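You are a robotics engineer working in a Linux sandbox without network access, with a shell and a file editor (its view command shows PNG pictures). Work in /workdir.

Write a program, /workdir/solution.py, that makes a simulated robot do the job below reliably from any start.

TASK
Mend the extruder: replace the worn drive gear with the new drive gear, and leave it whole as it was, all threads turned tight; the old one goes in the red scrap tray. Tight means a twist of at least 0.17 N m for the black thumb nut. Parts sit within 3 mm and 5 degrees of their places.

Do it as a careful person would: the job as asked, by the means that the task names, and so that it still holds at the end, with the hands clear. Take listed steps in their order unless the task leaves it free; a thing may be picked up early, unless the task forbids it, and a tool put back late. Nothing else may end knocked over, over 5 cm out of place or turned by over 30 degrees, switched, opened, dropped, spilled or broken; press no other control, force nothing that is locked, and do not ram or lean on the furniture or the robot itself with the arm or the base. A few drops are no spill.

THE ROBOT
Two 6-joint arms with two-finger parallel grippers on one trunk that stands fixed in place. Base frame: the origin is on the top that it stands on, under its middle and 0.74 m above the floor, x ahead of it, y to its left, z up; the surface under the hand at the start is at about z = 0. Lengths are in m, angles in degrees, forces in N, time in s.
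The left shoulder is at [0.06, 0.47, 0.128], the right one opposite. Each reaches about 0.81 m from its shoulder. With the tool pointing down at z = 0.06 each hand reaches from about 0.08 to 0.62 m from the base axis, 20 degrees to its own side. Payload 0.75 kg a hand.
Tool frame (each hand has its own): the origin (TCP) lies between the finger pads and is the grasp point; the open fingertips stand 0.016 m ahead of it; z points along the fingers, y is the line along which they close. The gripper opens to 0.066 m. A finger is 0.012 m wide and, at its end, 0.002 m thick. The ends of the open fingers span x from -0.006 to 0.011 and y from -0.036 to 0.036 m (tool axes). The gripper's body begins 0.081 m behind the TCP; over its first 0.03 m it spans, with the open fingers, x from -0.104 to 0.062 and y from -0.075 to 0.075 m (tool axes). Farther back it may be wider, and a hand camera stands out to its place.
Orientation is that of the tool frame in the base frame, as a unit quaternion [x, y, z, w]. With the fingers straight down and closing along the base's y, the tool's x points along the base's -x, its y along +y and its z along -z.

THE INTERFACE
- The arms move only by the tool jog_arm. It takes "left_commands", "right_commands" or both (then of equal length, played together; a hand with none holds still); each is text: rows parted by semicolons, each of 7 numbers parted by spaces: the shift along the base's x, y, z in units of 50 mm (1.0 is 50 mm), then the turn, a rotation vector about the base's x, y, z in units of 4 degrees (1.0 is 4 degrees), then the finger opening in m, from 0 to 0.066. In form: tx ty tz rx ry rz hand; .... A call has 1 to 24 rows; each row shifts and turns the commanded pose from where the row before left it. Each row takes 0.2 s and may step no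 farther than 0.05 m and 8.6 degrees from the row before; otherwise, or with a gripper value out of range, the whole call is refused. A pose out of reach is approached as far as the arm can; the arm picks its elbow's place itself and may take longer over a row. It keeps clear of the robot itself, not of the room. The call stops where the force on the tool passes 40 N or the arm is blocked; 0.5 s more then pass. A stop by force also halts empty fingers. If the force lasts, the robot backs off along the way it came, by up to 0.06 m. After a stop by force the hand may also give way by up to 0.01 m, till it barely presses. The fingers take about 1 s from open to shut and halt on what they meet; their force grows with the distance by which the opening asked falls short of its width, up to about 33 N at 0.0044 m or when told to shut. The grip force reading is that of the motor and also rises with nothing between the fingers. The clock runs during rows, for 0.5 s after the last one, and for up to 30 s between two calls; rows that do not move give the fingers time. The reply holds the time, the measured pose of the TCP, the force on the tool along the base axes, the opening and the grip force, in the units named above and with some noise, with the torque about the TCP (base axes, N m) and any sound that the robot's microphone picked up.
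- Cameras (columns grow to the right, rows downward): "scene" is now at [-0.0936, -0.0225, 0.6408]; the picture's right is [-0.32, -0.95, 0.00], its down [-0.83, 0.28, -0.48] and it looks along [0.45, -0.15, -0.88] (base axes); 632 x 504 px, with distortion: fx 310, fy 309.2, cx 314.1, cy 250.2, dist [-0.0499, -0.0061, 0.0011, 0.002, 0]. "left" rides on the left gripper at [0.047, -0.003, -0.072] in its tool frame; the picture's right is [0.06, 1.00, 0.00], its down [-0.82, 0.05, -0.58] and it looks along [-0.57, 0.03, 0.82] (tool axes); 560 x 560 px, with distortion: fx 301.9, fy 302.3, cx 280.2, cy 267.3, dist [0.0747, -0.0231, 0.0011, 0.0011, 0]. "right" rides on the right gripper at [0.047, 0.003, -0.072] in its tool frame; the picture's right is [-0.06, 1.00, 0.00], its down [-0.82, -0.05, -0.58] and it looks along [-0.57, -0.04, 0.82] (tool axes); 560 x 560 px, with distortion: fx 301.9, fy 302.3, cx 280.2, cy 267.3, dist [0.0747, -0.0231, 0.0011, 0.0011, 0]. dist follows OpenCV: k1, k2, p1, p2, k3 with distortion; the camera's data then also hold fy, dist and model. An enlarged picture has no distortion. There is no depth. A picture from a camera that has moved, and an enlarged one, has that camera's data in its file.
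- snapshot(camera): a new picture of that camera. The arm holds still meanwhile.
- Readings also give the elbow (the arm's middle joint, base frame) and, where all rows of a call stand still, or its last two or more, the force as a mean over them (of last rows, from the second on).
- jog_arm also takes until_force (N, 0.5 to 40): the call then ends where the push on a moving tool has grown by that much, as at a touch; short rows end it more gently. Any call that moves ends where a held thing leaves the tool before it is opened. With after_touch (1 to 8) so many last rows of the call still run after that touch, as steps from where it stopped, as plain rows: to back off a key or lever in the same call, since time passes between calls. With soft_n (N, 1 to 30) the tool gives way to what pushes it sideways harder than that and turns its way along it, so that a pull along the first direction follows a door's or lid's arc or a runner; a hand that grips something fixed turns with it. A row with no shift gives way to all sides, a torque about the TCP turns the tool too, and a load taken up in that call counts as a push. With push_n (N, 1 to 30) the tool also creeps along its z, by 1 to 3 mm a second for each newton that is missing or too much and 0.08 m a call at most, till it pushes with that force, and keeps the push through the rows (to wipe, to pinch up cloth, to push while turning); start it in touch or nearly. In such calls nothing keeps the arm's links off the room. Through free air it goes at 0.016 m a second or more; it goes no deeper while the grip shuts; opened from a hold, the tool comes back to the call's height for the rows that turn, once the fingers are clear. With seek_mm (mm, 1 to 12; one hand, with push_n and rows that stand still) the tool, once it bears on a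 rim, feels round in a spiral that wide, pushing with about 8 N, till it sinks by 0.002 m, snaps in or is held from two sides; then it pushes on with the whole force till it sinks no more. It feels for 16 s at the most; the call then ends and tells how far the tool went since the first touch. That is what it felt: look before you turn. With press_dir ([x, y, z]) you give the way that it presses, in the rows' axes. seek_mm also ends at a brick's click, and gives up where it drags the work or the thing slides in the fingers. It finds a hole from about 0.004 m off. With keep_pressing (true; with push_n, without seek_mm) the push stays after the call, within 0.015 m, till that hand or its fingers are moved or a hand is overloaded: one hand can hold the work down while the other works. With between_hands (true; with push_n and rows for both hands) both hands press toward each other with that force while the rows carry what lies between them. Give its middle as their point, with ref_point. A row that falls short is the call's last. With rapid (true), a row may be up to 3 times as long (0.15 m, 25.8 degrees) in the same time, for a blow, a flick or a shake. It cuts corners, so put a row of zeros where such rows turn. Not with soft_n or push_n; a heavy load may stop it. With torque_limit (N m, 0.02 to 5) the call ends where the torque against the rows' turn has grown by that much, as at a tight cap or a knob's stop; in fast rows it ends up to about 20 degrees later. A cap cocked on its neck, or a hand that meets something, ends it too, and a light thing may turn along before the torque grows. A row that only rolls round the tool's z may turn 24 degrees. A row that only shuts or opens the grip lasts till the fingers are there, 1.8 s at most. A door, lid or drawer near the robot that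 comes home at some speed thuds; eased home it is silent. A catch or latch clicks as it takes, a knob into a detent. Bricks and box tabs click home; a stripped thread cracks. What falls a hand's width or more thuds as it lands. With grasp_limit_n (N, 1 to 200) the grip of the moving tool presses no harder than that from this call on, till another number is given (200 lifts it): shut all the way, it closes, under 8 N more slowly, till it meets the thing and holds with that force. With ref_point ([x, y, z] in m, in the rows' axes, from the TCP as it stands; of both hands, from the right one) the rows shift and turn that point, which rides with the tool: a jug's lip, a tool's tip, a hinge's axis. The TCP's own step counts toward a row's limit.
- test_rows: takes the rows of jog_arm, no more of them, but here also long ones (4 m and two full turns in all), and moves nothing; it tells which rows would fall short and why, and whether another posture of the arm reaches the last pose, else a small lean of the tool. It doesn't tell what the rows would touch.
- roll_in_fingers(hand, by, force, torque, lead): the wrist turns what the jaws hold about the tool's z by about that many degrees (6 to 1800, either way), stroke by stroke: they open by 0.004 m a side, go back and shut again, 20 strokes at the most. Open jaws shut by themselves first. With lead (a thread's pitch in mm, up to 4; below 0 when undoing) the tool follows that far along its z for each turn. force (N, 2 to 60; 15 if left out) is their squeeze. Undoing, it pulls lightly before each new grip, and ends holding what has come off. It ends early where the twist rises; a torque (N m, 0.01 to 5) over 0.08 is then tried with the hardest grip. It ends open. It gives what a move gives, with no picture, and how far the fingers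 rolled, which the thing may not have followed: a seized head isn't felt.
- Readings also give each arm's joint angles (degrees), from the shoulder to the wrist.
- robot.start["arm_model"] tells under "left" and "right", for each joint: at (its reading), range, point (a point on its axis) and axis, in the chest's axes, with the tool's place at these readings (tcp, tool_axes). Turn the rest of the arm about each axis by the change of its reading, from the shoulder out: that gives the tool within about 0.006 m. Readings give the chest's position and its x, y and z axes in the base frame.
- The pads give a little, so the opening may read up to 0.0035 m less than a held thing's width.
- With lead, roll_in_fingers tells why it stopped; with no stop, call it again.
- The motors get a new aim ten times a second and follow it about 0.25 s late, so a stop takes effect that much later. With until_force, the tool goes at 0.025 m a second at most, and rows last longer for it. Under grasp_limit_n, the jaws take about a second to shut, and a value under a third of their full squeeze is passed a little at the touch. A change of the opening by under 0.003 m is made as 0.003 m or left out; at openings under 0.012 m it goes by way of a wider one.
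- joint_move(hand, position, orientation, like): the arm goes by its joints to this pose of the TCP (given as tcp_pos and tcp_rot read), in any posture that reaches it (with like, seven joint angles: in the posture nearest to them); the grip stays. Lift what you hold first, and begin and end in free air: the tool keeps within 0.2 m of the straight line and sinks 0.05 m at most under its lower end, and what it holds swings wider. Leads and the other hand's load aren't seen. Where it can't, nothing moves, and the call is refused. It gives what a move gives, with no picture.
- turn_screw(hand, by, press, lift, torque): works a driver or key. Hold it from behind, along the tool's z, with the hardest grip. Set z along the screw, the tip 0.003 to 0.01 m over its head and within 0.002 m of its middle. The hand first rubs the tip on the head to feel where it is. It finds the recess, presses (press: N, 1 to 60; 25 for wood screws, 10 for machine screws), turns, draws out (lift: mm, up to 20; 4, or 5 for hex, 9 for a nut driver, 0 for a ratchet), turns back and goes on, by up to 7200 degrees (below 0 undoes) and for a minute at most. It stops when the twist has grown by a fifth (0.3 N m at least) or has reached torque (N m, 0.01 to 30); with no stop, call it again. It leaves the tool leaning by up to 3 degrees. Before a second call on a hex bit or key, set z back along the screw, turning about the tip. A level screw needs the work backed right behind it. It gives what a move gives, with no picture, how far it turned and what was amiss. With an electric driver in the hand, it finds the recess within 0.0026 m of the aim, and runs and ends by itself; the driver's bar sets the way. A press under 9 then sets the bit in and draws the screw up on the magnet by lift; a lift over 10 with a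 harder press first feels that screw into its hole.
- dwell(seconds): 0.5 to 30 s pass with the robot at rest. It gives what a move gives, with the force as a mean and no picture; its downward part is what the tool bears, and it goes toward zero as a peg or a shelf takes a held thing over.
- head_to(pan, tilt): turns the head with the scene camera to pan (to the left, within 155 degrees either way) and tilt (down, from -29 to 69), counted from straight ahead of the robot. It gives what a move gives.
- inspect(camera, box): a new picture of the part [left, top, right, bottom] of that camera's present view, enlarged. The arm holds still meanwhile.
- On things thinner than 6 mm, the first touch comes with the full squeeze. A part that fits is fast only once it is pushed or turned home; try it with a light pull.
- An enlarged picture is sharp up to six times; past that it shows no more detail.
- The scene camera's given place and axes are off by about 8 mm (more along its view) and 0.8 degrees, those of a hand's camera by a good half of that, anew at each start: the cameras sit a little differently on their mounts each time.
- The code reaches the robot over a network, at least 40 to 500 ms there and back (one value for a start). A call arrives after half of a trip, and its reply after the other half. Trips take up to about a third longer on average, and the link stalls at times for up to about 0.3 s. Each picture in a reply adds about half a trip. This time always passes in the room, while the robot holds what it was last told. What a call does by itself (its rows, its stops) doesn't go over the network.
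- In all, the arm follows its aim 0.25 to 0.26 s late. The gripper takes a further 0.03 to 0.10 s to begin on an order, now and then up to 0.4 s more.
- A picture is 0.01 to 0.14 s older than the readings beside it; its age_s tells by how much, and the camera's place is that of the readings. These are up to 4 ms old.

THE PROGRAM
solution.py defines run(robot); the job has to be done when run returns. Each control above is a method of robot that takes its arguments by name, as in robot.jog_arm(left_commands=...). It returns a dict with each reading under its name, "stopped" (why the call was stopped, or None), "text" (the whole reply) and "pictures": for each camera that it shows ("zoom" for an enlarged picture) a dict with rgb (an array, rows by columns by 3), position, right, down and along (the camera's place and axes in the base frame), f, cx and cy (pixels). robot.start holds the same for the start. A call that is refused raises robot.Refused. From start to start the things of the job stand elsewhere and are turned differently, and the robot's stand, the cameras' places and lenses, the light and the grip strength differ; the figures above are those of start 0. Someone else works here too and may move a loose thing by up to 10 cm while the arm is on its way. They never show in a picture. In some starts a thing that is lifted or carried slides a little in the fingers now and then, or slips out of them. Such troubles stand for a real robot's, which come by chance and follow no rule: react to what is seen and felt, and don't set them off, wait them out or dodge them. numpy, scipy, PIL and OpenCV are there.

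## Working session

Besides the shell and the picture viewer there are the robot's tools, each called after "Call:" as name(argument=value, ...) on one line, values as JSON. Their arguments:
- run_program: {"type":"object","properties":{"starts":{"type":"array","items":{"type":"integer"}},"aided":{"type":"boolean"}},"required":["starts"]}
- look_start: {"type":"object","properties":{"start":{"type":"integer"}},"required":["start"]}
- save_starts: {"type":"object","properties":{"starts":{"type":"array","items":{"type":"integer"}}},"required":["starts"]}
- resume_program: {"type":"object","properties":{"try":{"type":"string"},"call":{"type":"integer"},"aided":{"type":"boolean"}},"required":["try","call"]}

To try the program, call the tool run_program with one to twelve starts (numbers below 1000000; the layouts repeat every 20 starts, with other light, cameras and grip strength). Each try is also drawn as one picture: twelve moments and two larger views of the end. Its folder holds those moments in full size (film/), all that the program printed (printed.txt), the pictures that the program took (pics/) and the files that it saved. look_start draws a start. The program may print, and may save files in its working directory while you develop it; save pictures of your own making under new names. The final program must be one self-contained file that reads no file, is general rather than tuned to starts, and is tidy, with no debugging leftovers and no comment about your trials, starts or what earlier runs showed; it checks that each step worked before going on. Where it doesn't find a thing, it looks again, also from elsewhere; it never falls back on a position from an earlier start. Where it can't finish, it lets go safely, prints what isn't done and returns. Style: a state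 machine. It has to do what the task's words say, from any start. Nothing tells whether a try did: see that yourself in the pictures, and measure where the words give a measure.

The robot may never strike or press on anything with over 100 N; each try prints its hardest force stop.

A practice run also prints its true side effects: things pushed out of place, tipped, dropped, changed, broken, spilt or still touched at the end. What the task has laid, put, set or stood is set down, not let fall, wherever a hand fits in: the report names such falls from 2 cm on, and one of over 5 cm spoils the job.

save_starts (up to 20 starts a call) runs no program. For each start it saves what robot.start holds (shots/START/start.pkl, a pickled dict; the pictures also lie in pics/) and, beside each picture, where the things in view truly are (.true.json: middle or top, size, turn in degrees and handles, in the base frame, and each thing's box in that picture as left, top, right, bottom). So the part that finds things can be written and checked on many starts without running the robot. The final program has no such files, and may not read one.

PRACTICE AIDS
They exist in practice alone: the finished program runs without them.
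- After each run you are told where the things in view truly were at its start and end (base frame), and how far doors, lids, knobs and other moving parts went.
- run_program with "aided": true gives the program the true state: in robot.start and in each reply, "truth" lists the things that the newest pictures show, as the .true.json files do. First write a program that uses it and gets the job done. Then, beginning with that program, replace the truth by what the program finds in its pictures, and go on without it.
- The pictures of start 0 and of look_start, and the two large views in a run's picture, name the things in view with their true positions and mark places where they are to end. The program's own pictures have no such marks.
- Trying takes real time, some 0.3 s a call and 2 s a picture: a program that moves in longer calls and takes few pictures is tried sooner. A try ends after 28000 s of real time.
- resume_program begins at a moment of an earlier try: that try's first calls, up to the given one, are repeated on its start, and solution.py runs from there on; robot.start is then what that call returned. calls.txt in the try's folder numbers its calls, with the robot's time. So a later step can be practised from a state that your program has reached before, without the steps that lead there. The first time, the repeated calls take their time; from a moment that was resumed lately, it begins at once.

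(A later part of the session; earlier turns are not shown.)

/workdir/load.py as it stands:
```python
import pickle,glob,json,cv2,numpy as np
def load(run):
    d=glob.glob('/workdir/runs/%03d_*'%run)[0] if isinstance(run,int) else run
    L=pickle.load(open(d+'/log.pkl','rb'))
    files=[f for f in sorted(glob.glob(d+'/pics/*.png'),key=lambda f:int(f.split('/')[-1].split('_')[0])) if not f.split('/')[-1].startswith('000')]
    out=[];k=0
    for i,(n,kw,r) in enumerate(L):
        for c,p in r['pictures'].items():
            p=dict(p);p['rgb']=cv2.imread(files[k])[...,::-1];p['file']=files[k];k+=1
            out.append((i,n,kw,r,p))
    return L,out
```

```bash
cd /workdir; ls; wc -l *.py; cat mk.sh; cat vis.py
```

```text
an1.py
an10.py
an11.py
an12.py
an13.py
an14.py
an15.py
an16.py
an17.py
an2.py
an3.py
an4.py
an5.py
an6.py
an7.py
an8.py
an9.py
calib.py
ctl.py
ctl_old.py
dev.py
devlib.py
exp.py
exp1.py
job0.py
kin.py
link.py
load.py
mk.sh
models.py
mont.py
pics
plot.py
runs
shots
solution.py
start0
tmp
vis.py
   22 an1.py
   27 an10.py
   28 an11.py
   12 an12.py
   49 an13.py
   12 an14.py
   18 an15.py
    6 an16.py
   11 an17.py
   33 an2.py
   10 an3.py
   30 an4.py
   27 an5.py
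   37 an6.py
   10 an7.py
   12 an8.py
   22 an9.py
   31 calib.py
  143 ctl.py
   82 ctl_old.py
   25 dev.py
   45 devlib.py
   59 exp.py
   16 exp1.py
   43 job0.py
   26 kin.py
   36 link.py
   11 load.py
   45 models.py
   15 mont.py
   18 plot.py
  444 solution.py
  161 vis.py
 1566 total
cat vis.py models.py ctl.py link.py ${1:-exp.py} > solution.py; python3 -c "import solution"
import numpy as np, cv2
from scipy.spatial import ConvexHull
from scipy.spatial.transform import Rotation as Rot
MM=1e-3
def pose(R=None,p=(0,0,0)):
    T=np.eye(4)
    if R is not None: T[:3,:3]=R
    T[:3,3]=p
    return T
def turn(v): return Rot.from_rotvec(v,degrees=True).as_matrix()
def rotvec(R): return Rot.from_matrix(R).as_rotvec(degrees=True)
inv=np.linalg.inv
def apply(T,P): return np.asarray(P)@T[:3,:3].T+T[:3,3]
def unit(v): return v/np.linalg.norm(v,axis=-1,keepdims=True)

class View:
    def __init__(s,pic):
        rgb=np.ascontiguousarray(pic['rgb']); s.f=pic['f']; s.c=np.array([pic['cx'],pic['cy']],float)
        if pic.get('dist') is not None:
            K=np.array([[s.f,0,s.c[0]],[0,pic['fy'],s.c[1]],[0,0,1]]);K2=K.copy();K2[1,1]=s.f
            rgb=cv2.undistort(rgb,K,np.array(pic['dist'],float),None,K2)
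        s.rgb=rgb; s.size=np.array(rgb.shape[1::-1])
        s.img=cv2.GaussianBlur(np.sqrt(rgb.astype(np.float32)+8)*16,(0,0),0.9)
        s.pose=pose(Rot.from_matrix(np.array([pic['right'],pic['down'],pic['along']]).T).as_matrix(),pic['position'])
    def project(s,P):
        C=apply(inv(s.pose),P); return C[...,:2]/np.maximum(C[...,2:],1e-3)*s.f+s.c
    def rays(s,px):
        px=np.asarray(px,float); return np.concatenate([(px-s.c)/s.f,np.ones(px.shape[:-1]+(1,))],-1)@s.pose[:3,:3].T
    def on_plane(s,px,T,z=0):
        o=apply(inv(T),s.pose[:3,3]); d=s.rays(px)@T[:3,:3]
        return o+d*((z-o[2])/d[...,2:])

class Shape:
    """Solids that hide things, and edges to look for (mm in, m out)."""
    def __init__(s): s.solids=[];s.rows=[];s.tubes=[]
    def solid(s,pts): s.solids.append(ConvexHull(np.array(pts,float)*MM).equations)
    def line(s,a,b,n1=(0,0,0),n2=(0,0,0),r=0,step=1.5,w=1,trim=0.8):
        a,b=np.array(a,float),np.array(b,float);L=np.linalg.norm(b-a);t=(b-a)/L
        n=max(2,int((L-2*trim)/step))
        for u in np.linspace(trim,L-trim,n): s.rows.append([*(a+u*t)*MM,*t,*n1,*n2,r*MM,w])
    def box(s,lo,hi,r=0,step=1.5,edges='tbs',w=1):
        lo,hi=np.array(lo,float),np.array(hi,float);B=(lo,hi);E=np.eye(3)
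        k=0.15+0.35*r
        s.solid([[(lo+k,hi-k)[i][0],(lo+k,hi-k)[j][1],(lo+k,hi-k)[l][2]] for i in(0,1) for j in(0,1) for l in(0,1)])
        for ax in range(3):
            u,v=(ax+1)%3,(ax+2)%3
            for i in(0,1):
                for j in(0,1):
                    a=lo.copy();a[u]=B[i][u];a[v]=B[j][v];b=a.copy();b[ax]=hi[ax]
                    kind='s' if ax==2 else 't' if a[2]==hi[2] else 'b'
                    n1,n2=E[u]*(2*i-1),E[v]*(2*j-1)
                    if kind in edges: s.line(a-r*(n1+n2),b-r*(n1+n2),n1,n2,r,step,w,0.8+r)
    def ring(s,x,y,z,r,n=24,w=1):
        for a in np.arange(n)*2*np.pi/n:
            s.rows.append([(x+r*np.cos(a))*MM,(y+r*np.sin(a))*MM,z*MM,-np.sin(a),np.cos(a),0,0,0,0,0,0,0,0,w])
    def rod(s,x,y,z0,z1,r,sides=True,w=1,step=1.5):
        a=np.arange(16)*np.pi/8
        s.solid([[x+(r-.1)*np.cos(t),y+(r-.1)*np.sin(t),z] for t in a for z in(z0+.1,z1-.1)])
        if sides:
            for z in np.linspace(z0+.7,z1-.7,max(2,int((z1-z0)/step))): s.tubes.append([x*MM,y*MM,z*MM,r*MM,w])
    def star(s,n,root,tip,z0,z1,step=.7):
        a=np.arange(2*n)*np.pi/n;P=np.c_[np.cos(a),np.sin(a),0*a]*np.tile([tip,root],n)[:,None]
        N=unit(np.cross(np.roll(P,-1,0)-P,[0,0,1]));lo,hi=np.array([0,0,z0]),np.array([0,0,z1])
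        for k in range(2*n):
            s.line(P[k-1]+hi,P[k]+hi,step=step,trim=.6);s.line(P[k-1]+lo,P[k]+lo,N[k-1],(0,0,-1),step=step,trim=.6)
        s.rod(0,0,z0,z1,root,sides=False)
    def edges(s,eye):
        A=np.array(s.rows).reshape(-1,14);P,T,n1,n2,r,w=A[:,:3],A[:,3:6],A[:,6:9],A[:,9:12],A[:,12],A[:,13]
        d=unit(eye-P);f1,f2=(d*n1).sum(1),(d*n2).sum(1)
        plain=~n1.any(1)
        sil=f1*f2<0
        keep=plain|sil|((r==0)&(f1>0)&(f2>0))
        side=unit(np.cross(T,d));side*=np.sign((side*(n1+n2)).sum(1))[:,None]
        P=P+side*r[:,None]
        P,T,w=P[keep],T[keep],w[keep]
        if s.tubes:
            U=np.array(s.tubes);d=eye[:2]-U[:,:2];L=np.linalg.norm(d,axis=1,keepdims=True);d=d/L
            c=np.minimum(U[:,3:4]/L,1);ok=c[:,0]<.5
            for sg in(1,-1):
                o=(d*c+sg*d[:,::-1]*[-1,1]*np.sqrt(1-c*c))*U[:,3:4]
                P=np.r_[P,np.c_[U[:,:2]+o,U[:,2]][ok]];T=np.r_[T,np.tile([0,0,1.],(ok.sum(),1))];w=np.r_[w,U[ok,4]]
        return P,T,w
    def hides(s,eye,P,grow=0):
        out=np.zeros(len(P),bool);D=P-eye
        for E in s.solids:
            a=E[:,:3]@eye+E[:,3]-grow;b=D@E[:,:3].T
            with np.errstate(divide='ignore',invalid='ignore'): t=-a/b
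            out|=np.maximum(np.where(b<0,t,0).max(1),0)<np.minimum(np.where(b>0,t,1).min(1),1)
        return out

def visible(view,shape,T,others=()):
    eye=view.pose[:3,3];e=apply(inv(T),eye)
    P,D,w=shape.edges(e)
    ok=~shape.hides(e,P);W=apply(T,P)
    for sh,To in others:
        Ti=inv(To);ok&=~sh.hides(apply(Ti,eye),apply(Ti,W),0.7*MM)
    px=view.project(W);ok&=((px>4)&(px<view.size-5)).all(1)
    ok&=np.linalg.norm(np.cross(D,unit(e-P)),axis=1)>0.15
    return P[ok],D[ok],w[ok]
def normals(view,T,P,D):
    px=view.project(apply(T,P));t=unit(view.project(apply(T,P+1e-4*D))-px)
    return px,t,t[:,::-1]*[-1,1]
def profiles(view,px,t,n,reach):
    k=np.arange(-reach-2,reach+3)
    acc=0
    for o in(-2,0,2):
        G=(px[:,None]+o*t[:,None]+k[None,:,None]*n[:,None]).astype(np.float32)
        acc=acc+cv2.remap(view.img,G[...,0],G[...,1],cv2.INTER_LINEAR,borderMode=cv2.BORDER_REPLICATE)/3
    return np.linalg.norm(acc[:,2:]-acc[:,:-2],axis=2)/2
def find_edges(view,px,t,n,sigma):
    reach=int(np.ceil(2.5*sigma))+1
    g=profiles(view,px,t,n,reach);a,b,c=g[:,:-2],g[:,1:-1],g[:,2:]
    peak=(b>=a)&(b>c)
    d=np.arange(-reach,reach+1)+np.clip(0.5*(a-c)/np.minimum(a-2*b+c,-1e-6),-.5,.5)
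    strength=np.where(peak,b*b/(b*b+36),0)
    i=np.argmax(strength*np.exp(-d*d/(2*sigma*sigma)),1);r=np.arange(len(px))
    return d[r,i],strength[r,i]
def fit(view,shape,T0,others=(),sp=5,sr=3,centre=(0,0,0),sigmas=(10,7,5,3.5,2.5,2,1.5,1.5),start=None):
    """Pose of the shape that lays its edges on those of the picture."""
    T=T0.copy() if start is None else start.copy();centre=np.array(centre,float)
    prior=1/np.r_[np.ones(3)*np.array(sp)*MM,np.ones(3)*np.radians(sr)]**2
    for k,sg in enumerate(sigmas):
        if k%3==0: P,D,w=visible(view,shape,T,others)
        if len(P)<12: return T,0,None
        px,t,n=normals(view,T,P,D);d,st=find_edges(view,px,t,n,sg)
        C=apply(inv(view.pose)@T,P);g=np.c_[n,-(n*C[:,:2]).sum(1)/C[:,2]]*(view.f/C[:,2:])
        g=g@(inv(view.pose)@T)[:3,:3];J=np.c_[g,np.cross(P-centre,g)]
        X=inv(T0)@T;off=np.r_[apply(X,centre)-centre,np.radians(rotvec(X[:3,:3]))]
        x=np.zeros(6)
        for s in(sg,.7*sg,.5*sg):
            W=w*st/(1+((d-J@x)/s)**2)**2/(4*max(1,sg/2)**2)
            H=J.T@(J*W[:,None])+np.diag(prior);x=np.linalg.solve(H,J.T@(W*d)-prior*off)
        R=turn(np.degrees(x[3:]));T=T@pose(R,centre-R@centre+x[:3])
    e=d-J@x
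    return T,float((w*st*np.exp(-e*e/2/1.2**2)).sum()/w.sum()),dict(P=P,D=D,w=w,e=e,st=st,H=H,px=px+d[:,None]*n,n=n)
def overlay(view,items,scale=2):
    im=cv2.resize(view.rgb[...,::-1],None,fx=scale,fy=scale,interpolation=cv2.INTER_CUBIC)
    for k,(sh,T) in enumerate(items):
        P,D,w=visible(view,sh,T,items[:k]+items[k+1:])
        for p in (view.project(apply(T,P))+.5)*scale-.5: cv2.circle(im,(int(p[0]*8),int(p[1]*8)),8,[(0,255,0),(255,255,0),(255,0,255),(0,255,255)][k%4],-1,cv2.LINE_AA,3)
    return im
def shift_search(view,shape,T,others=(),reach=100,centre=(0,0,0),keep=4):
    """Shifts across the picture at which the shape's outline meets edges of the same direction."""
    P,D,w=visible(view,shape,T,others);px,t,n=normals(view,T,P,D)
    k=3;sm=cv2.resize(view.img,None,fx=1/k,fy=1/k,interpolation=cv2.INTER_AREA)
    gx,gy=cv2.Sobel(sm,cv2.CV_32F,1,0)/8,cv2.Sobel(sm,cv2.CV_32F,0,1)/8
    mag=np.linalg.norm(np.hypot(gx,gy),axis=2)
    r=reach//k;maps=[]
    for a in np.arange(12)*np.pi/12:
        g=np.linalg.norm(gx*np.cos(a)+gy*np.sin(a),axis=2)
        m=(g/(mag+1e-3))**8*mag**2/(mag**2+100)
        maps.append(np.pad(cv2.GaussianBlur(m,(0,0),1),r+1,constant_values=0.1))
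    S=np.zeros((2*r+1,2*r+1))
    for (x,y),b,wi in zip(np.round((px-1)/k).astype(int)+1,np.round(np.arctan2(n[:,1],n[:,0])/np.pi*12).astype(int)%12,w):
        S+=wi*maps[b][y:y+2*r+1,x:x+2*r+1]
    ys,xs=np.nonzero(S>=cv2.dilate(S,np.ones((5,5))));o=np.argsort(-S[ys,xs])[:keep]
    c=apply(T,centre);out=[];eye=view.pose[:3,3]
    for y,x in zip(ys[o],xs[o]):
        a,b=unit(c-eye),unit(view.rays(view.project(c)+(np.array([x,y])-r)*k))
        out.append(pose(None,(b-a)*np.linalg.norm(c-eye))@T)
    return out
```

```bash
cd /workdir; cat models.py ctl.py
```

```text
def at(x=0,y=0,z=0): return pose(None,np.array([x,y,z])*MM)
PAD=3.5
def body_shape():
    s=Shape()
    s.box((-65,-50,0),(65,50,11.6),r=.6,step=3)
    s.box((-31.05,-21,51.8),(31.05,21,57.7),r=1.4)
    s.box((-27.35,-27.35,11.6),(27.35,27.35,22.4))
    s.box((-21,-21,8),(21,21,52),edges='')
    for x in(-15.55,15.55):
        for y in(-15.55,15.55): s.ring(x,y,58.2,2.42,12)
    for x,r,z in((-24,3.05,87.9),(0,2.55,87.9),(24,3.05,102.4)):
        s.rod(x,0,79.5 if x else 62,z-3,r);s.ring(x,0,z,1.95,16)
        if x: s.rod(x,0,58,78.8,4.5,w=.3)
    s.ring(-12.9,0,64,4.7,24,w=.5)
    return s
def cover_shape():
    s=Shape();s.box((-34,-15,0),(34,15,10))
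    for x in(-24,0,24): s.ring(x,0,10,3.25)
    return s
def nut_shape():
    s=Shape();s.star(24,11.6,12.25,4.4,14,step=.5);s.ring(0,0,14,3.3)
    return s
def gear_shape():
    s=Shape();s.star(17,9.05,10.8,8.3,20);s.ring(0,0,20,2.75,w=2);s.rod(0,0,0,8,7,sides=False)
    return s
def finger_shape(opening):
    s=Shape()
    for side in(-1,1):
        flip=np.array([1,side,1]);y=opening/MM/2-.05
        a,b,c=np.array([PAD+5.04,y,16]),np.array([PAD-5.04,y,16]),np.array([PAD+5.04,y+1.6,16])
        inner,outer=np.array([-7.8,2.2,-22]),np.array([4,10.5,-22])
        s.line(a*flip,b*flip,step=.6,trim=.6);s.line(a*flip,c*flip,step=.4,trim=.3)
        s.line(b*flip,(b+inner)*flip,step=1,trim=1);s.line(c*flip,(c+.7*outer)*flip,step=1,trim=1)
        s.solid(np.array([a,b,c,b+2.5*inner,c+2.5*outer,a+2.5*np.array([4,2.2,-22]),b+2.5*np.array([-7.8,10.5,-22])])*flip+[0,.1*side,-.1])
    return s
def joined(*parts):
    s=Shape()
    for part,T in parts:
        p=T[:3,3]
        s.solids+=[np.c_[E[:,:3],E[:,3]-E[:,:3]@p] for E in part.solids]
        s.rows+=[[*(np.array(row[:3])+p),*row[3:]] for row in part.rows]
        s.tubes+=[[*(np.array(row[:3])+p),*row[3:]] for row in part.tubes]
    return s
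BODY,COVER,NUT,GEAR=body_shape(),cover_shape(),nut_shape(),gear_shape()
SEAT={'gear':at(0,0,58),'cover':at(0,0,79),'nut':at(24,0,89)}
JOINTS=[0,1,3,4,5,6]
UNITS=np.array([50,50,50,4,4,4.])
def gap(A,B): return np.r_[(B[:3,3]-A[:3,3])/MM,rotvec(B[:3,:3]@A[:3,:3].T)]
def moved(T,e): return pose(turn(e[3:])@T[:3,:3],T[:3,3]+e[:3]*MM)
def downward(heading,lean=0): return turn([0,0,heading])@turn([0,180-lean,0])
def shifted(T,v): return pose(T[:3,:3],T[:3,3]+v)
def raised(T,mm): return shifted(T,[0,0,mm*MM])
def heading(T): return np.degrees(np.arctan2(T[1,0]-T[0,1],T[0,0]+T[1,1]))
def upright(x,y,z,yaw): return pose(turn([0,0,yaw]),[x,y,z])
def spread(*sigmas): return np.diag(np.square(np.hstack(sigmas).astype(float)))
def correct(x,cov,H,error,noise):
    G=cov@H.T@inv(H@cov@H.T+noise)
    return x+G@error,cov-G@H@cov
MIDDLE=at(0,0,80)
class Arm:
    def __init__(s,link,side):
        s.link=link;s.side=side;st=link.robot.start;m=st['arm_model'][side]
        chest=np.array(st['chest position'])
        s.at,s.range=np.array(m['at'])[JOINTS],np.array(m['range'])[JOINTS]
        s.points,s.axes=np.array(m['point'])[JOINTS]+chest,unit(np.array(m['axis'])[JOINTS])
        s.home=pose(Rot.from_matrix(np.array(m['tool_axes']).T).as_matrix(),m['tcp']+chest)
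        s.opening=0.066
        s.lag=np.array([0,-1,-.2,0,0,0, .1,1.15,.3,0,0,0])
        s.cov=spread(.08,.4,.3,.1,.1,.15, .05,.3,.15,0,0,0)
        s.cal=np.zeros(15);s.cal_cov=spread(2,1.5,1.5,2.5,2.5,2.5, 3,3,3,.4,.4,.4, 500,500,90)
        s.q=s.at;s.update(st);s.cmd=s.fk(s.q)[0];s.aim=s.q.copy()
        s.mount=inv(s.cmd)@View(st['pictures'][side]).pose
    def fk(s,q):
        T=np.eye(4);ax=[];pt=[]
        for R,a,p in zip(turn(s.axes*(q-s.at)[:,None]),s.axes,s.points):
            ax.append(T[:3,:3]@a);pt.append(apply(T,p));T=T@pose(R,p-R@p)
        T=T@s.home
        return T,np.c_[np.cross(ax,T[:3,3]-np.array(pt))*np.pi/180/MM,ax].T
    @property
    def pose(s): return s.fk(s.q+s.cal[:6])[0]
    def ik(s,T,q,still=False):
        q=q.copy();damp=np.full(6,1e-4);damp[1]+=1e9*still
        for _ in range(40):
            F,J=s.fk(q+s.cal[:6]);e=gap(F,T)
            d=np.linalg.solve(J.T@J+np.diag(damp),J.T@e);q+=d/max(1,np.abs(d).max()/15)
            q[2]=max(q[2],16)
            if np.abs(d).max()<1e-3: break
        return q
    def update(s,r):
        s.r=r;q=np.array(r[s.side+'_joint angles'])[JOINTS]
        T=pose(Rot.from_quat(r[s.side+'_tcp_rot']).as_matrix(),r[s.side+'_tcp_pos'])
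        F,J=s.fk(q);W=1/np.array([.1,.1,.1,.08,.08,.08])**2
        q=q+np.linalg.solve(J.T@(J*W[:,None])+np.eye(6)/.04**2,J.T@(W*gap(F,T)))
        s.cal_cov[:6,:6]+=np.diag(np.array([.2,1,1,.5,.5,.5])*1e-3*np.abs(q-s.q)[:5].max())
        s.q=q;s.force=np.array(r[s.side+'_wrist_force']);s.width=r[s.side+'_opening']
    def send(s,aims,hold=2,**opt):
        rows=[];T=s.cmd
        for q in aims:
            N=s.fk(q)[0];e=gap(T,N);n=int(max(np.linalg.norm(e[:3])/49,np.linalg.norm(e[3:])/8.5))+1
            for k in range(n,0,-1):
                row=np.round(gap(T,N)/k/UNITS,3);rows.append(row);T=moved(T,row*UNITS)
        rows+=[np.zeros(6)]*hold
        for k in range(0,len(rows),24):
            text=';'.join(' '.join('%.4f'%v for v in(*row,s.opening)) for row in rows[k:k+24])
            r=s.link.call('jog_arm',**{s.side+'_commands':text},**opt)
            if r['stopped']: raise ValueError(r['stopped'])
        if len(aims): s.aim=aims[-1].copy();s.cmd=T
        return r
    def follow(s,qs,hold=2,learn=True,**opt):
        q0=q=s.q;b,w=s.lag[:6],np.maximum(s.lag[6:],0);way=np.clip((s.aim-q-b)/(w+1e-6),-1,1);aims=[];run=np.zeros(6)
        for qn in qs:
            d=qn-q;new=np.where(abs(d)>.02,np.sign(d),0);run=np.where(run*d<0,0,run)+d
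            if np.abs((new-way)*w).max()>.4: aims.append(q+b+new*w)
            aims.append(qn+b+new*w);q=qn;way=new
        r=s.send(aims,hold,**opt)
        far=np.abs(s.q-q0)[:5].max()
        s.cov[:6,:6]+=spread(np.array([.3,1,.6,.3,.5,.5])*min(.4,.03+.01*far))
        if learn and not r['stopped']:
            Ji=inv(s.fk(s.q)[1]);H=np.c_[np.eye(6),np.diag(way)]
            loose=np.where(np.abs(run)>.15,.03,w+.03)
            s.lag,s.cov=correct(s.lag,s.cov,H,s.aim-s.q-H@s.lag,Ji@spread(.5,.5,.5,.2,.2,.2)@Ji.T+spread(loose))
        return r
    def anchor(s):
        q=s.q+s.lag[:6];T=s.fk(q)[0]
        T=pose(Rot.from_quat(np.round(Rot.from_matrix(T[:3,:3]).as_quat(),3)).as_matrix(),np.round(T[:3,3],3))
        r=s.link.call('joint_move',hand=s.side,position=T[:3,3].tolist(),orientation=Rot.from_matrix(T[:3,:3]).as_quat().tolist(),like=np.insert(q,2,0).tolist())
        F,J=s.fk(q);s.aim=q+np.linalg.solve(J,gap(F,T));s.cmd=T
        return r
    def solve(s,T,q,still=False):
        q=s.ik(T,q,still);q[5]=(q[5]+180)%360-180
        return q
    def path(s,stops,step=25,still=False):
        qs=[s.q];p=s.pose[:3,3]
        for T in stops:
            q0=qs[-1];q1=s.solve(T,q0,still);way=T[:3,3]-p
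            if abs(q1[5])>172: raise ValueError('roll')
            n=int(max(np.linalg.norm(way)/MM/step,np.abs(q1-q0).max()/8))+1
            for u in np.arange(1,n)/n:
                q=q0+u*(q1-q0);qs.append(s.ik(pose(s.fk(q+s.cal[:6])[0][:3,:3],p+u*way),q,still))
            qs.append(q1);p=T[:3,3]
        return qs[1:]
    def line(s,*stops,step=25,**opt):
        qs=s.path(stops,step)
        if max(abs(q[1]-s.q[1]) for q in qs)<.4: qs=s.path(stops,step,still=True)
        return s.follow(qs,**opt)
    def settle(s,T,side=.6,height=1.2,tries=12):
        for k in range(tries):
            e=gap(s.pose,T)
            if np.hypot(*e[:2])<side and abs(e[2])<height and np.linalg.norm(e[3:])<1.2: break
            s.line(T)
        return k
    def grip(s,opening,rows=2,**opt):
        s.opening=opening
        return s.send([],rows,**opt)
    def camera(s,cal=None):
        cal=s.cal if cal is None else cal
        return s.fk(s.q+cal[:6])[0]@moved(s.mount,cal[6:12])
    def look(s,box=(140,0,420,280)):
        view=View(s.link.call('inspect',camera=s.side,box=list(box))['pictures']['zoom'])
        view.pose=s.camera();view.hand=[(finger_shape(s.width),s.pose)]
        return view
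    def learn(s,view,T,miss,noise):
        """T was seen in the view; miss(cal, T relative to the camera) would be zero if the calibration were right."""
        Z=inv(view.pose)@T;e=miss(s.cal,Z)
        H=np.array([(miss(s.cal+d,Z)-e)/1e-3 for d in 1e-3*np.eye(15)]).T
        s.cal,s.cal_cov=correct(s.cal,s.cal_cov,H,-e,noise)
        view.pose=s.camera();view.hand=[(finger_shape(s.width),s.pose)]
        return view.pose@Z
    def learn_fingers(s):
        view=s.look((140,110,420,390));M=view.hand[0][0];tip=at(PAD,0,16)
        fits=[fit(view,M,s.pose,sp=4,sr=.1,centre=s.mount[:3,3],start=S) for S in shift_search(view,M,s.pose,reach=80)]
        T,score,_=max(fits,key=lambda f:f[1])
        s.learn(view,T,lambda cal,Z:gap(tip,moved(s.mount,cal[6:12])@Z@tip)[:3],spread(.2,.2,.3))
        return score
    def learn_extruder(s,view,T):
        if not s.cal[12:].any(): s.cal[12:]=*T[:2,3]/MM,heading(T)
        for noise in(spread(.3,.3,.6,.12,.12,.1),):
            T=s.learn(view,T,lambda cal,Z:gap(upright(*cal[12:14]*MM,0,cal[14])@MIDDLE,s.camera(cal)@Z@MIDDLE),noise)
        return T
def locate(view,shape,T0,others=(),centre=(0,0,.07),sp=20,sr=5,reach=150,good=.68,tries=15):
    rng=np.random.default_rng(0);C=pose(None,centre)
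    best=fit(view,shape,T0,others,sp,sr,centre)
    for k in range(tries):
        if best[1]>good: break
        T=best[0] if k%3==2 else T0@C@pose(turn(rng.normal(size=3)*sr*[.4,.4,.8]*(k>0)))@inv(C)
        fits=[fit(view,shape,T0,others,sp,sr,centre,start=S) for S in shift_search(view,shape,T,others,reach,centre)]
        best=max(fits+[best],key=lambda f:f[1])
    return fit(view,shape,T0,others,sp,sr,centre,(3,2,1.5,1.5),best[0])
```

```bash
cd /workdir; cat link.py job0.py dev.py; cat exp1.py
```

```text
import pickle,os,copy,glob,types
np.set_printoptions(precision=2, suppress=True, linewidth=160)
RESUME=None
class Link:
    def __init__(s,robot):
        s.robot=robot;s.log=[];s.snaps=[];s.mem={}
        if RESUME:
            d=glob.glob('/workdir/runs/%03d_*'%RESUME[0])[0];s.snaps=pickle.load(open(d+'/snaps.pkl','rb'))[:RESUME[1]+1];sn=s.snaps.pop();s.arms={};s.mem=sn['mem']
            for h,v in sn['arms'].items():
                a=s.arms[h]=Arm.__new__(Arm);vars(a).update(v);a.link=s
        else: s.arms={h:Arm(s,h) for h in('left','right')}
    def snap(s): s.snaps.append(copy.deepcopy(dict(mem=s.mem,arms={h:{k:v for k,v in vars(a).items() if k not in('link','r')} for h,a in s.arms.items()})))
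    def call(s,name,**kw):
        s.snap()
        r=getattr(s.robot,name)(**kw)
        for a in s.arms.values():
            if a.side+'_tcp_pos' in r: a.update(r)
        d={k:v for k,v in r.items() if k!='pictures'}
        d['pictures']={k:{a:b for a,b in v.items() if a!='rgb'} for k,v in r.get('pictures',{}).items()}
        d['dev']={h:dict(q=a.q,aim=a.aim,pose=a.pose,lag=a.lag,cal=a.cal.copy(),cam=a.camera(),width=a.width) for h,a in s.arms.items()}
        s.log.append((name,kw,d));s.last=r
        return r
    @property
    def n(s): return len(s.snaps)
    def save(s):
        s.snap();pickle.dump(s.log,open('log.pkl','wb'));pickle.dump(s.snaps,open('snaps.pkl','wb'))
def truth(r,name):
    for t in r.get('truth',[]):
        if t['name']==name: return t
def brief(r,name):
    t=truth(r,name);return t and (t['centre'],t['yaw'],t['tilt'])
def said(r): return ' | '.join(l for l in r['text'].split('\n') if not l.startswith(('left','right','chest','head')))
def run(robot):
    K=Link(robot)
    try: main(K)
    finally: K.save()
FLIP=pose(turn([180,0,0]))
def box_around(A,P,half):
    C=apply(inv(A.camera()),P);x,y=np.clip(C[:2]/C[2]*302+[280,267],half,560-half).astype(int)
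    return int(x-half),int(y-half),int(x+half),int(y+half)
def part_fit(v,M,T,period,c,others,sp=4,sr=.5,search=False):
    R=np.array([sr,sr,6 if period else 3]);out=[]
    for a in np.arange(4)*period/4 if period else [0]:
        S=T@pose(turn([0,0,a]))
        out.append(locate(v,M,S,others,(0,0,c*MM),sp,R,100,.9,1) if search else fit(v,M,S,others,sp,R,(0,0,c*MM),(7,5,3.5,2.5,2,1.5,1.5)))
    return max(out,key=lambda f:f[1])
SPEC={'gear':(GEAR,21.18,20,9,.04,30),'cover':(COVER,0,10,2,.05,23.4),'nut':(NUT,15,14,3,.04,13.4)}
def pick(A,name,T,h):
    M,period,top,tips,op,_=SPEC[name];A.opening=op
    def G():
        x=2.5 if name=='nut' else PAD
        return pose(downward(heading(T)+h if name=='cover' else h),apply(T,[0,0,(tips+16)*MM]))@at(-x)
    A.line(raised(G(),40))
    v=A.look(box_around(A,T[:3,3],140));T2,sc,_=part_fit(v,M,T,period,top,v.hand,8,search=True);print('pick',name,'%.2f'%sc,gap(T,T2));T=T2
    A.line(raised(G(),15),G(),step=8);A.settle(G(),.8,1)
    v=A.look(box_around(A,T[:3,3],105 if period else 170));T2,sc,_=part_fit(v,M,T,period,top,v.hand);print(' near %.2f'%sc,gap(T,T2));T=T2
    A.grip(0,1);X=inv(A.pose)@T;print(' width',A.width,X[:3,3]*1e3);X[1,3]=0
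    A.line(raised(A.pose,30),step=10)
    return held(A,name,X)
def held(A,name,X):
    M,period,top,tips,op,_=SPEC[name];T=A.pose@X
    v=A.look(box_around(A,T[:3,3],105 if period else 170));T2,sc,_=part_fit(v,M,T,period,top,v.hand,1,1.5);print(' held %.2f'%sc,gap(X,inv(A.pose)@T2))
    return inv(A.pose)@T2
def insert(K,A,name,X,E,h,static):
    M,period,top,tips,op,depth=SPEC[name]
    def G(z):
        S=E@SEAT[name]
        if period: S=S@pose(turn([0,0,h-heading(S@inv(X)@pose(turn([0,180,0])))]))
        return raised(S@inv(X),z)
    A.line(raised(A.pose,130-A.pose[2,3]/MM),G(depth+30),step=30)
    for z in(depth+30,depth+6):
        A.line(G(z));v=A.look();E2,sc,_=fit(v,static,E,v.hand+[(M,A.pose@X)],3,1,(0,0,.08));print(' body %.2f'%sc,gap(E@MIDDLE,E2@MIDDLE));E=E2
    X=held(A,name,X)
    n=A.settle(G(depth+4),.4,2);print(' settled',n,gap(G(depth+4),A.pose))
    for z in(depth-3,depth-10,0,-4):
        if z<0 and z>-4: continue
        A.line(G(z),step=3,learn=False);print(K.n,' to',z,gap(G(z),A.pose),A.force)
    A.look();print(brief(K.last,{'gear':'new drive gear','cover':'extruder cover','nut':'black thumb nut'}[name]))
    return X,E
import types,json,glob,time,pickle
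for f in('vis.py','models.py','ctl.py'): exec(open(f).read())
from load import load
from mont import mont
np.set_printoptions(precision=2, suppress=True, linewidth=170)
def start(k): return pickle.load(open('shots/%d/start.pkl'%k,'rb'))
def things(k): return {t['name']:t for t in json.load(open(glob.glob('shots/%d/pics/*scene*.true.json'%k)[0]))['things']}
def arm(k,h): return Arm(types.SimpleNamespace(robot=types.SimpleNamespace(start=start(k))),h)
def true_pose(k,name='extruder'):
    t=things(k)[name];return upright(*t['centre'][:2],t['foot_top_z'][0],t['yaw'])
def views(run):
    L,pics=load(run);out=[]
    for i,n,kw,r,p in pics:
        if n!='inspect' or kw['camera']=='scene': continue
        v=View(p);d=r['dev'][kw['camera']];v.pose=d['cam'];v.hand=[(finger_shape(d['width']),d['pose'])];v.d=d;v.i=i;v.side=kw['camera'];v.file=p['file'];out.append(v)
    return L,out
def views2(run):
    d=glob.glob('/workdir/runs/%03d_*'%run)[0];L=pickle.load(open(d+'/log.pkl','rb'))
    ins=[(i,kw,r) for i,(n,kw,r) in enumerate(L) if n=='inspect']
    files=sorted(glob.glob(d+'/pics/*zoom.png'),key=lambda f:int(f.split('/')[-1].split('_')[0]))[-len(ins):];out=[]
    for (i,kw,r),f in zip(ins,files):
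        p=dict(r['pictures']['zoom']);p['rgb']=cv2.imread(f)[...,::-1];v=View(p);v.file=f;v.side=kw['camera']
        if v.side!='scene': dv=r['dev'][v.side];v.pose=dv['cam'];v.hand=[(finger_shape(dv['width']),dv['pose'])];v.d=dv
        out.append(v)
    return pickle.load(open(d+'/snaps.pkl','rb'))[-1]['mem'],out
RESUME=(19,220)
def main(K):
    A=K.arms['left'];E=K.mem['EL'];name='gear';depth=30;M=GEAR
    X=held(A,name,at(3.6,0,23.5)@FLIP)
    v=A.look();E,sc,_=fit(v,BODY,E,v.hand+[(M,A.pose@X)],3,1,(0,0,.08));S=E@SEAT[name]
    S=S@pose(turn([0,0,heading(A.pose@X)-heading(S)]));rng=np.random.default_rng(1);out=[]
    for k in range(30):
        off=np.r_[rng.normal(0,.7,2),0]*MM
        G=lambda z:shifted(raised(S@inv(X),depth+z),off)
        A.line(G(5),step=5);A.settle(G(4),.5,1.5,4);tr=[]
        for z in np.arange(2.5,-9,-1.5):
            A.line(G(z),step=5,learn=z>0);e=gap(raised(S,depth),A.pose@X);tr.append(np.r_[z,e,A.force])
            if e[2]<-5 or e[2]-z>4.5: break
        tr=np.array(tr);out.append(tr);print(tr[-1,:4],end='')
        if k%3==2: print()
    pickle.dump(out,open('pecks.pkl','wb'));A.line(G(5));held(A,name,X)
```

```bash
cd /workdir; ls runs runs/020_start1 runs/019_start1; cat runs/019_start1/printed.txt | tail -60; cat load.py mont.py calib.py; nproc; free -g
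```

```text
runs:
002_start0
003_start0
004_start1
005_start2
006_start2
007_start2
008_start2
009_start2
010_start2
011_start2
012_start2
013_start1
014_start1
015_start1
016_start1
017_start1
018_start1
019_start1
020_start1

runs/019_start1:
calls.txt
film
film.png
log.pkl
pics
printed.txt
snaps.pkl
solution.py

runs/020_start1:
calls.txt
film
film.png
log.pkl
pecks.pkl
pics
printed.txt
snaps.pkl
solution.py
pick gear 0.79 [ 0.41 -1.23 -3.51  0.1  -0.01  2.42]
 near 0.81 [-0.09 -0.46  1.74  0.27 -0.12 21.04]
 width 0.0205 [ 3.52 -0.33 23.48]
 held 0.81 [0.11 0.02 0.06 0.29 0.35 0.1 ]
 body 0.78 [-0.51 -0.06 -0.55  0.27 -0.3   0.01]
 body 0.69 [-0.13 -0.37  0.51 -0.13 -0.01 -0.07]
 held 0.78 [  0.03  -0.    -0.05  -0.27   0.14 -21.09]
 settled 11 [-0.3   0.72  0.16 -0.2  -0.02 -0.07]
221  to 27 [ 0.06  0.36  2.3  -0.41 -0.19 -0.08] [ 0.8 -2.8  5.5]
222  to 20 [ 0.93 -0.45  7.58 -0.87 -0.4  -0.07] [  4.9 -14.7  18.6]
223  to 0 [-0.78 -3.48 16.41 -2.17 -0.71 -0.1 ] [ 0.8 -5.4 14.7]
224  to -4 [-0.35 -2.51  4.53 -1.43 -0.21 -0.17] [-6.2  5.3  1.2]
([0.238, 0.0, 0.073], -96.0, 1)
([0.238, 0.0, 0.068], -96.0, 0)
pick cover 0.83 [ 0.84 -1.45 -0.15 -0.13 -0.01  0.05]
 near 0.84 [ 0.1   0.07  0.11 -0.21  0.07 -0.17]
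 width 0.0295 [ 3.75 -0.31 17.66]
 held 0.83 [-0.31  0.01 -0.19 -0.45 -0.36  0.  ]
 body 0.85 [ 0.08  0.29  0.81 -0.66  0.57  0.05]
 body 0.81 [ 0.39  0.06  0.08  0.57 -0.18 -0.02]
 held 0.80 [ 0.06 -0.04  0.04  0.37  0.4  -0.07]
 settled 2 [ 0.1  -0.09  0.35  0.02  0.07  0.09]
247  to 20.4 [ 0.53  0.56  3.46  0.37 -0.01  0.13] [ 4.6 10.9  4.8]
248  to 13.399999999999999 [ 0.14 -0.    1.4   0.15  0.08  0.12] [2.3 4.7 5.6]
249  to 0 [ 0.38  0.28  2.48 -0.08  0.18  0.1 ] [1.3 2.4 5.1]
250  to -4 [ 0.14  0.32  4.01 -0.02  0.04  0.08] [4.  9.4 4.3]
([0.238, 0.0, 0.084], -96.0, 0)
([0.238, 0.0, 0.084], -96.0, 0)
pick nut 0.64 [ 0.16 -0.73 -1.49  0.   -0.02 10.55]
 near 0.61 [ 0.32  0.58  0.68 -0.02  0.1   0.53]
 width 0.023 [ 2.11 -0.73 18.13]
 held 0.65 [  0.29  -0.08  -0.24   0.06   0.68 -14.15]
 body 0.74 [-0.36  0.2  -0.76 -0.04 -0.2   0.07]
 body 0.72 [ 0.18 -0.21 -0.01 -0.05 -0.07 -0.03]
 held 0.73 [  0.21  -0.04  -0.31   0.17   0.41 -14.54]
 settled 2 [-0.12 -0.25  0.24  0.23  0.12  0.07]
271  to 10.4 [0.45 0.99 2.54 0.29 0.1  0.04] [1.2 2.4 8.7]
272  to 3.4000000000000004 [ 0.49  0.97  9.56  0.73 -0.23  0.01] [ 3.9  8.9 13.1]
273  to 0 [ 0.85  1.26 12.36  1.09 -0.4   0.07] [ 1.2  1.5 17.7]
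274  to -4 [ 1.33  1.36 15.87  1.21 -0.56  0.08] [ 3.7  4.7 22.3]
([0.237, -0.022, 0.108], 30.0, 3)
import pickle,glob,json,cv2,numpy as np
def load(run):
    d=glob.glob('/workdir/runs/%03d_*'%run)[0] if isinstance(run,int) else run
    L=pickle.load(open(d+'/log.pkl','rb'))
    files=[f for f in sorted(glob.glob(d+'/pics/*.png'),key=lambda f:int(f.split('/')[-1].split('_')[0])) if not f.split('/')[-1].startswith('000')]
    out=[];k=0
    for i,(n,kw,r) in enumerate(L):
        for c,p in r['pictures'].items():
            p=dict(p);p['rgb']=cv2.imread(files[k])[...,::-1];p['file']=files[k];k+=1
            out.append((i,n,kw,r,p))
    return L,out
import sys, cv2, numpy as np
def mont(files, out, cols=3, size=520, rot=()):
    ims=[]
    for i,f in enumerate(files):
        im=cv2.imread(f) if isinstance(f,str) else f
        if i in rot: im=im[::-1,::-1].copy()
        s=size/max(im.shape[:2])
        im=cv2.resize(im,None,fx=s,fy=s,interpolation=cv2.INTER_AREA if s<1 else cv2.INTER_CUBIC)
        c=np.zeros((size,size,3),np.uint8); c[:im.shape[0],:im.shape[1]]=im[:size,:size]
        if isinstance(f,str): cv2.putText(c,'/'.join(f.split('/')[-3::2])[:-4],(3,14),0,0.45,(0,255,255),1)
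        ims.append(c)
    while len(ims)%cols: ims.append(np.zeros((size,size,3),np.uint8))
    cv2.imwrite(out,np.vstack([np.hstack(ims[i:i+cols]) for i in range(0,len(ims),cols)]))
if __name__=='__main__':
    mont(sys.argv[4:],sys.argv[1],int(sys.argv[2]),int(sys.argv[3]))
from vis import *
def calibrate(build,par,free,views,Ts,others=None,sigs=(6,5,4,3,2.5,2,1.5,1.5),centre=(0,0,.07),refit=True,sp=20,sr=8):
    """build(par,k)->Shape. Gauss-Newton on dimensions with the poses marginalised"""
    for sg in sigs:
        H=np.eye(len(free))*0.05;b=np.zeros(len(free));scs=[]
        for k,v in enumerate(views):
            M=build(par,k);oth=others[k] if others else ()
            Ts[k],sc,_=fit(v,M,Ts[k],oth,sp=sp,sr=sr,centre=centre,sigmas=(max(sg,2),2,1.5));scs.append(sc)
            T=Ts[k];e=apply(inv(T),v.pose[:3,3]);P0,D0,w0=M.edges(e)
            P,D,w=visible(v,M,T,oth)
            idx=[np.argmin(np.abs(P0-p).sum(1)) for p in P]
            px,t,n=normals(v,T,P,D);d,st=find_edges(v,px,t,n,sg)
            C=apply(inv(v.pose)@T,P);g=np.c_[n,-(n*C[:,:2]).sum(1)/C[:,2]]*(v.f/C[:,2:]);g=g@(inv(v.pose)@T)[:3,:3]
            J=np.c_[g,np.cross(P-centre,g)];A=[]
            for f in free:
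                for eps in(1e-5,-1e-5):
                    P1=build({**par,f:par[f]+eps},k).edges(e)[0]
                    if P1.shape==P0.shape and np.abs(P1-P0).max()<1e-6: break
                A.append(((P1-P0)[idx]*g).sum(1)/eps if P1.shape==P0.shape else np.zeros(len(P)))
            A=np.array(A).T;W=st/(1+(d/sg)**2)**2
            Hp=inv(J.T@(J*W[:,None])+np.diag(1/np.r_[np.ones(3)*np.array(sp)*MM,np.ones(3)*np.radians(sr)]**2));B=A.T@(J*W[:,None])
            H+=A.T@(A*W[:,None])-B@Hp@B.T;b+=A.T@(W*d)-B@Hp@J.T@(W*d)
        x=np.linalg.solve(H,b)
        for f,dx in zip(free,x): par[f]+=np.clip(dx,-2,2)
    print(' '.join('%s=%.2f(%.2f)'%(f,par[f],s) for f,s in zip(free,np.sqrt(np.diag(inv(H))))));print('scores',np.round(scs,2))
    return par
def tri(views,Ts,pxs):
    A=np.zeros((3,3));b=np.zeros(3)
    for v,T,px in zip(views,Ts,pxs):
        o=apply(inv(T),v.pose[:3,3]);d=unit(v.rays(px)@T[:3,:3]);M=np.eye(3)-np.outer(d,d);A+=M;b+=M@o
    return np.linalg.solve(A,b)*1e3
2
               total        used        free      shared  buff/cache   available
Mem:               3           0           3           0           0           3
Swap:              0           0           0
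```

View /workdir/start0/pics/000_scene.png

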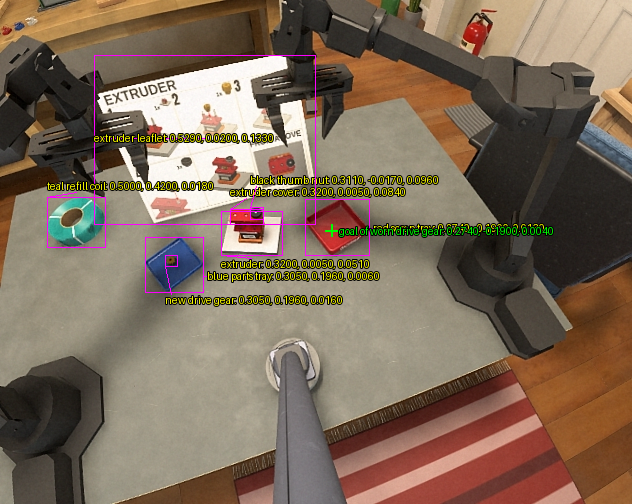

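```bash
cd /workdir; ls runs/002_start0/pics | head -30; ls runs/019_start1/pics | tail -30; cat runs/019_start1/calls.txt | tail -12 | cut -c1-300; python3 -c "
import json,glob
for t in json.load(open(glob.glob('shots/1/pics/*scene*.true.json')[0]))['things']: print(t)"
```

```text
000_left.json
000_left.png
000_right.json
000_right.png
000_scene.json
000_scene.png
001_zoom.json
001_zoom.png
002_zoom.json
002_zoom.png
003_zoom.json
003_zoom.png
004_zoom.json
004_zoom.png
005_zoom.json
005_zoom.png
006_zoom.json
006_zoom.png
007_zoom.json
007_zoom.png
008_zoom.json
008_zoom.png
009_zoom.json
009_zoom.png
281_zoom.json
281_zoom.png
284_zoom.json
284_zoom.png
287_zoom.json
287_zoom.png
290_zoom.json
290_zoom.png
292_zoom.json
292_zoom.png
293_zoom.json
293_zoom.png
301_zoom.json
301_zoom.png
304_zoom.json
304_zoom.png
307_zoom.json
307_zoom.png
309_zoom.json
309_zoom.png
312_zoom.json
312_zoom.png
316_zoom.json
316_zoom.png
318_zoom.json
318_zoom.png
319_zoom.json
319_zoom.png
326_zoom.json
326_zoom.png
264 528.4 s jog_arm
265 528.5 s inspect
266 530.2 s jog_arm
267 530.4 s inspect
268 530.6 s inspect
269 532.0 s jog_arm
270 533.5 s jog_arm
271 535.3 s jog_arm
272 537.4 s jog_arm
273 539.7 s jog_arm
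274 542.0 s jog_arm
275 542.1 s inspect
{'name': 'extruder', 'centre': [0.238, 0.0, 0.051], 'size': [0.13, 0.1, 0.102], 'yaw': -96.0, 'tilt': 0, 'foot_top_z': [0.0, 0.102], 'box': [252, 251, 316, 301]}
{'name': 'new drive gear', 'centre': [0.234, 0.17, 0.016], 'size': [0.022, 0.021, 0.02], 'yaw': -86.0, 'tilt': 0, 'foot_top_z': [0.006, 0.026], 'box': [195, 282, 207, 294]}
{'name': 'extruder cover', 'centre': [0.238, 0.0, 0.084], 'size': [0.068, 0.03, 0.01], 'yaw': -96.0, 'tilt': 0, 'foot_top_z': [0.079, 0.089], 'box': [262, 249, 298, 268]}
{'name': 'black thumb nut', 'centre': [0.236, -0.024, 0.096], 'size': [0.025, 0.024, 0.014], 'yaw': -96.0, 'tilt': 0, 'foot_top_z': [0.089, 0.103], 'box': [286, 247, 299, 260]}
{'name': 'scrap', 'top': [0.24, -0.185, 0.004], 'size': [0.104, 0.104], 'yaw': -105.0}
{'name': 'extruder leaflet', 'centre': [0.476, -0.073, 0.133], 'size': [0.42, 0.193, 0.265], 'yaw': -90.0, 'tilt': 0, 'foot_top_z': [0.0, 0.265], 'box': [185, 74, 396, 232]}
{'name': 'red scrap tray', 'centre': [0.24, -0.185, 0.013], 'size': [0.11, 0.11, 0.025], 'yaw': -105.0, 'tilt': 0, 'foot_top_z': [0.0, 0.025], 'box': [342, 236, 397, 288]}
{'name': 'blue parts tray', 'centre': [0.234, 0.17, 0.006], 'size': [0.1, 0.1, 0.011], 'yaw': -86.0, 'tilt': 0, 'foot_top_z': [0.0, 0.011], 'box': [177, 265, 229, 319]}
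{'name': 'teal refill coil', 'centre': [0.45, 0.42, 0.018], 'size': [0.124, 0.124, 0.036], 'yaw': -172.0, 'tilt': 0, 'foot_top_z': [0.0, 0.036], 'box': [64, 197, 126, 249]}
```

```bash
cd /workdir; python3 mont.py tmp/m.png 3 520 runs/002_start0/pics/002_zoom.png runs/019_start1/pics/{290,293,309,319,326}_zoom.png
```

```text
(no output)
```

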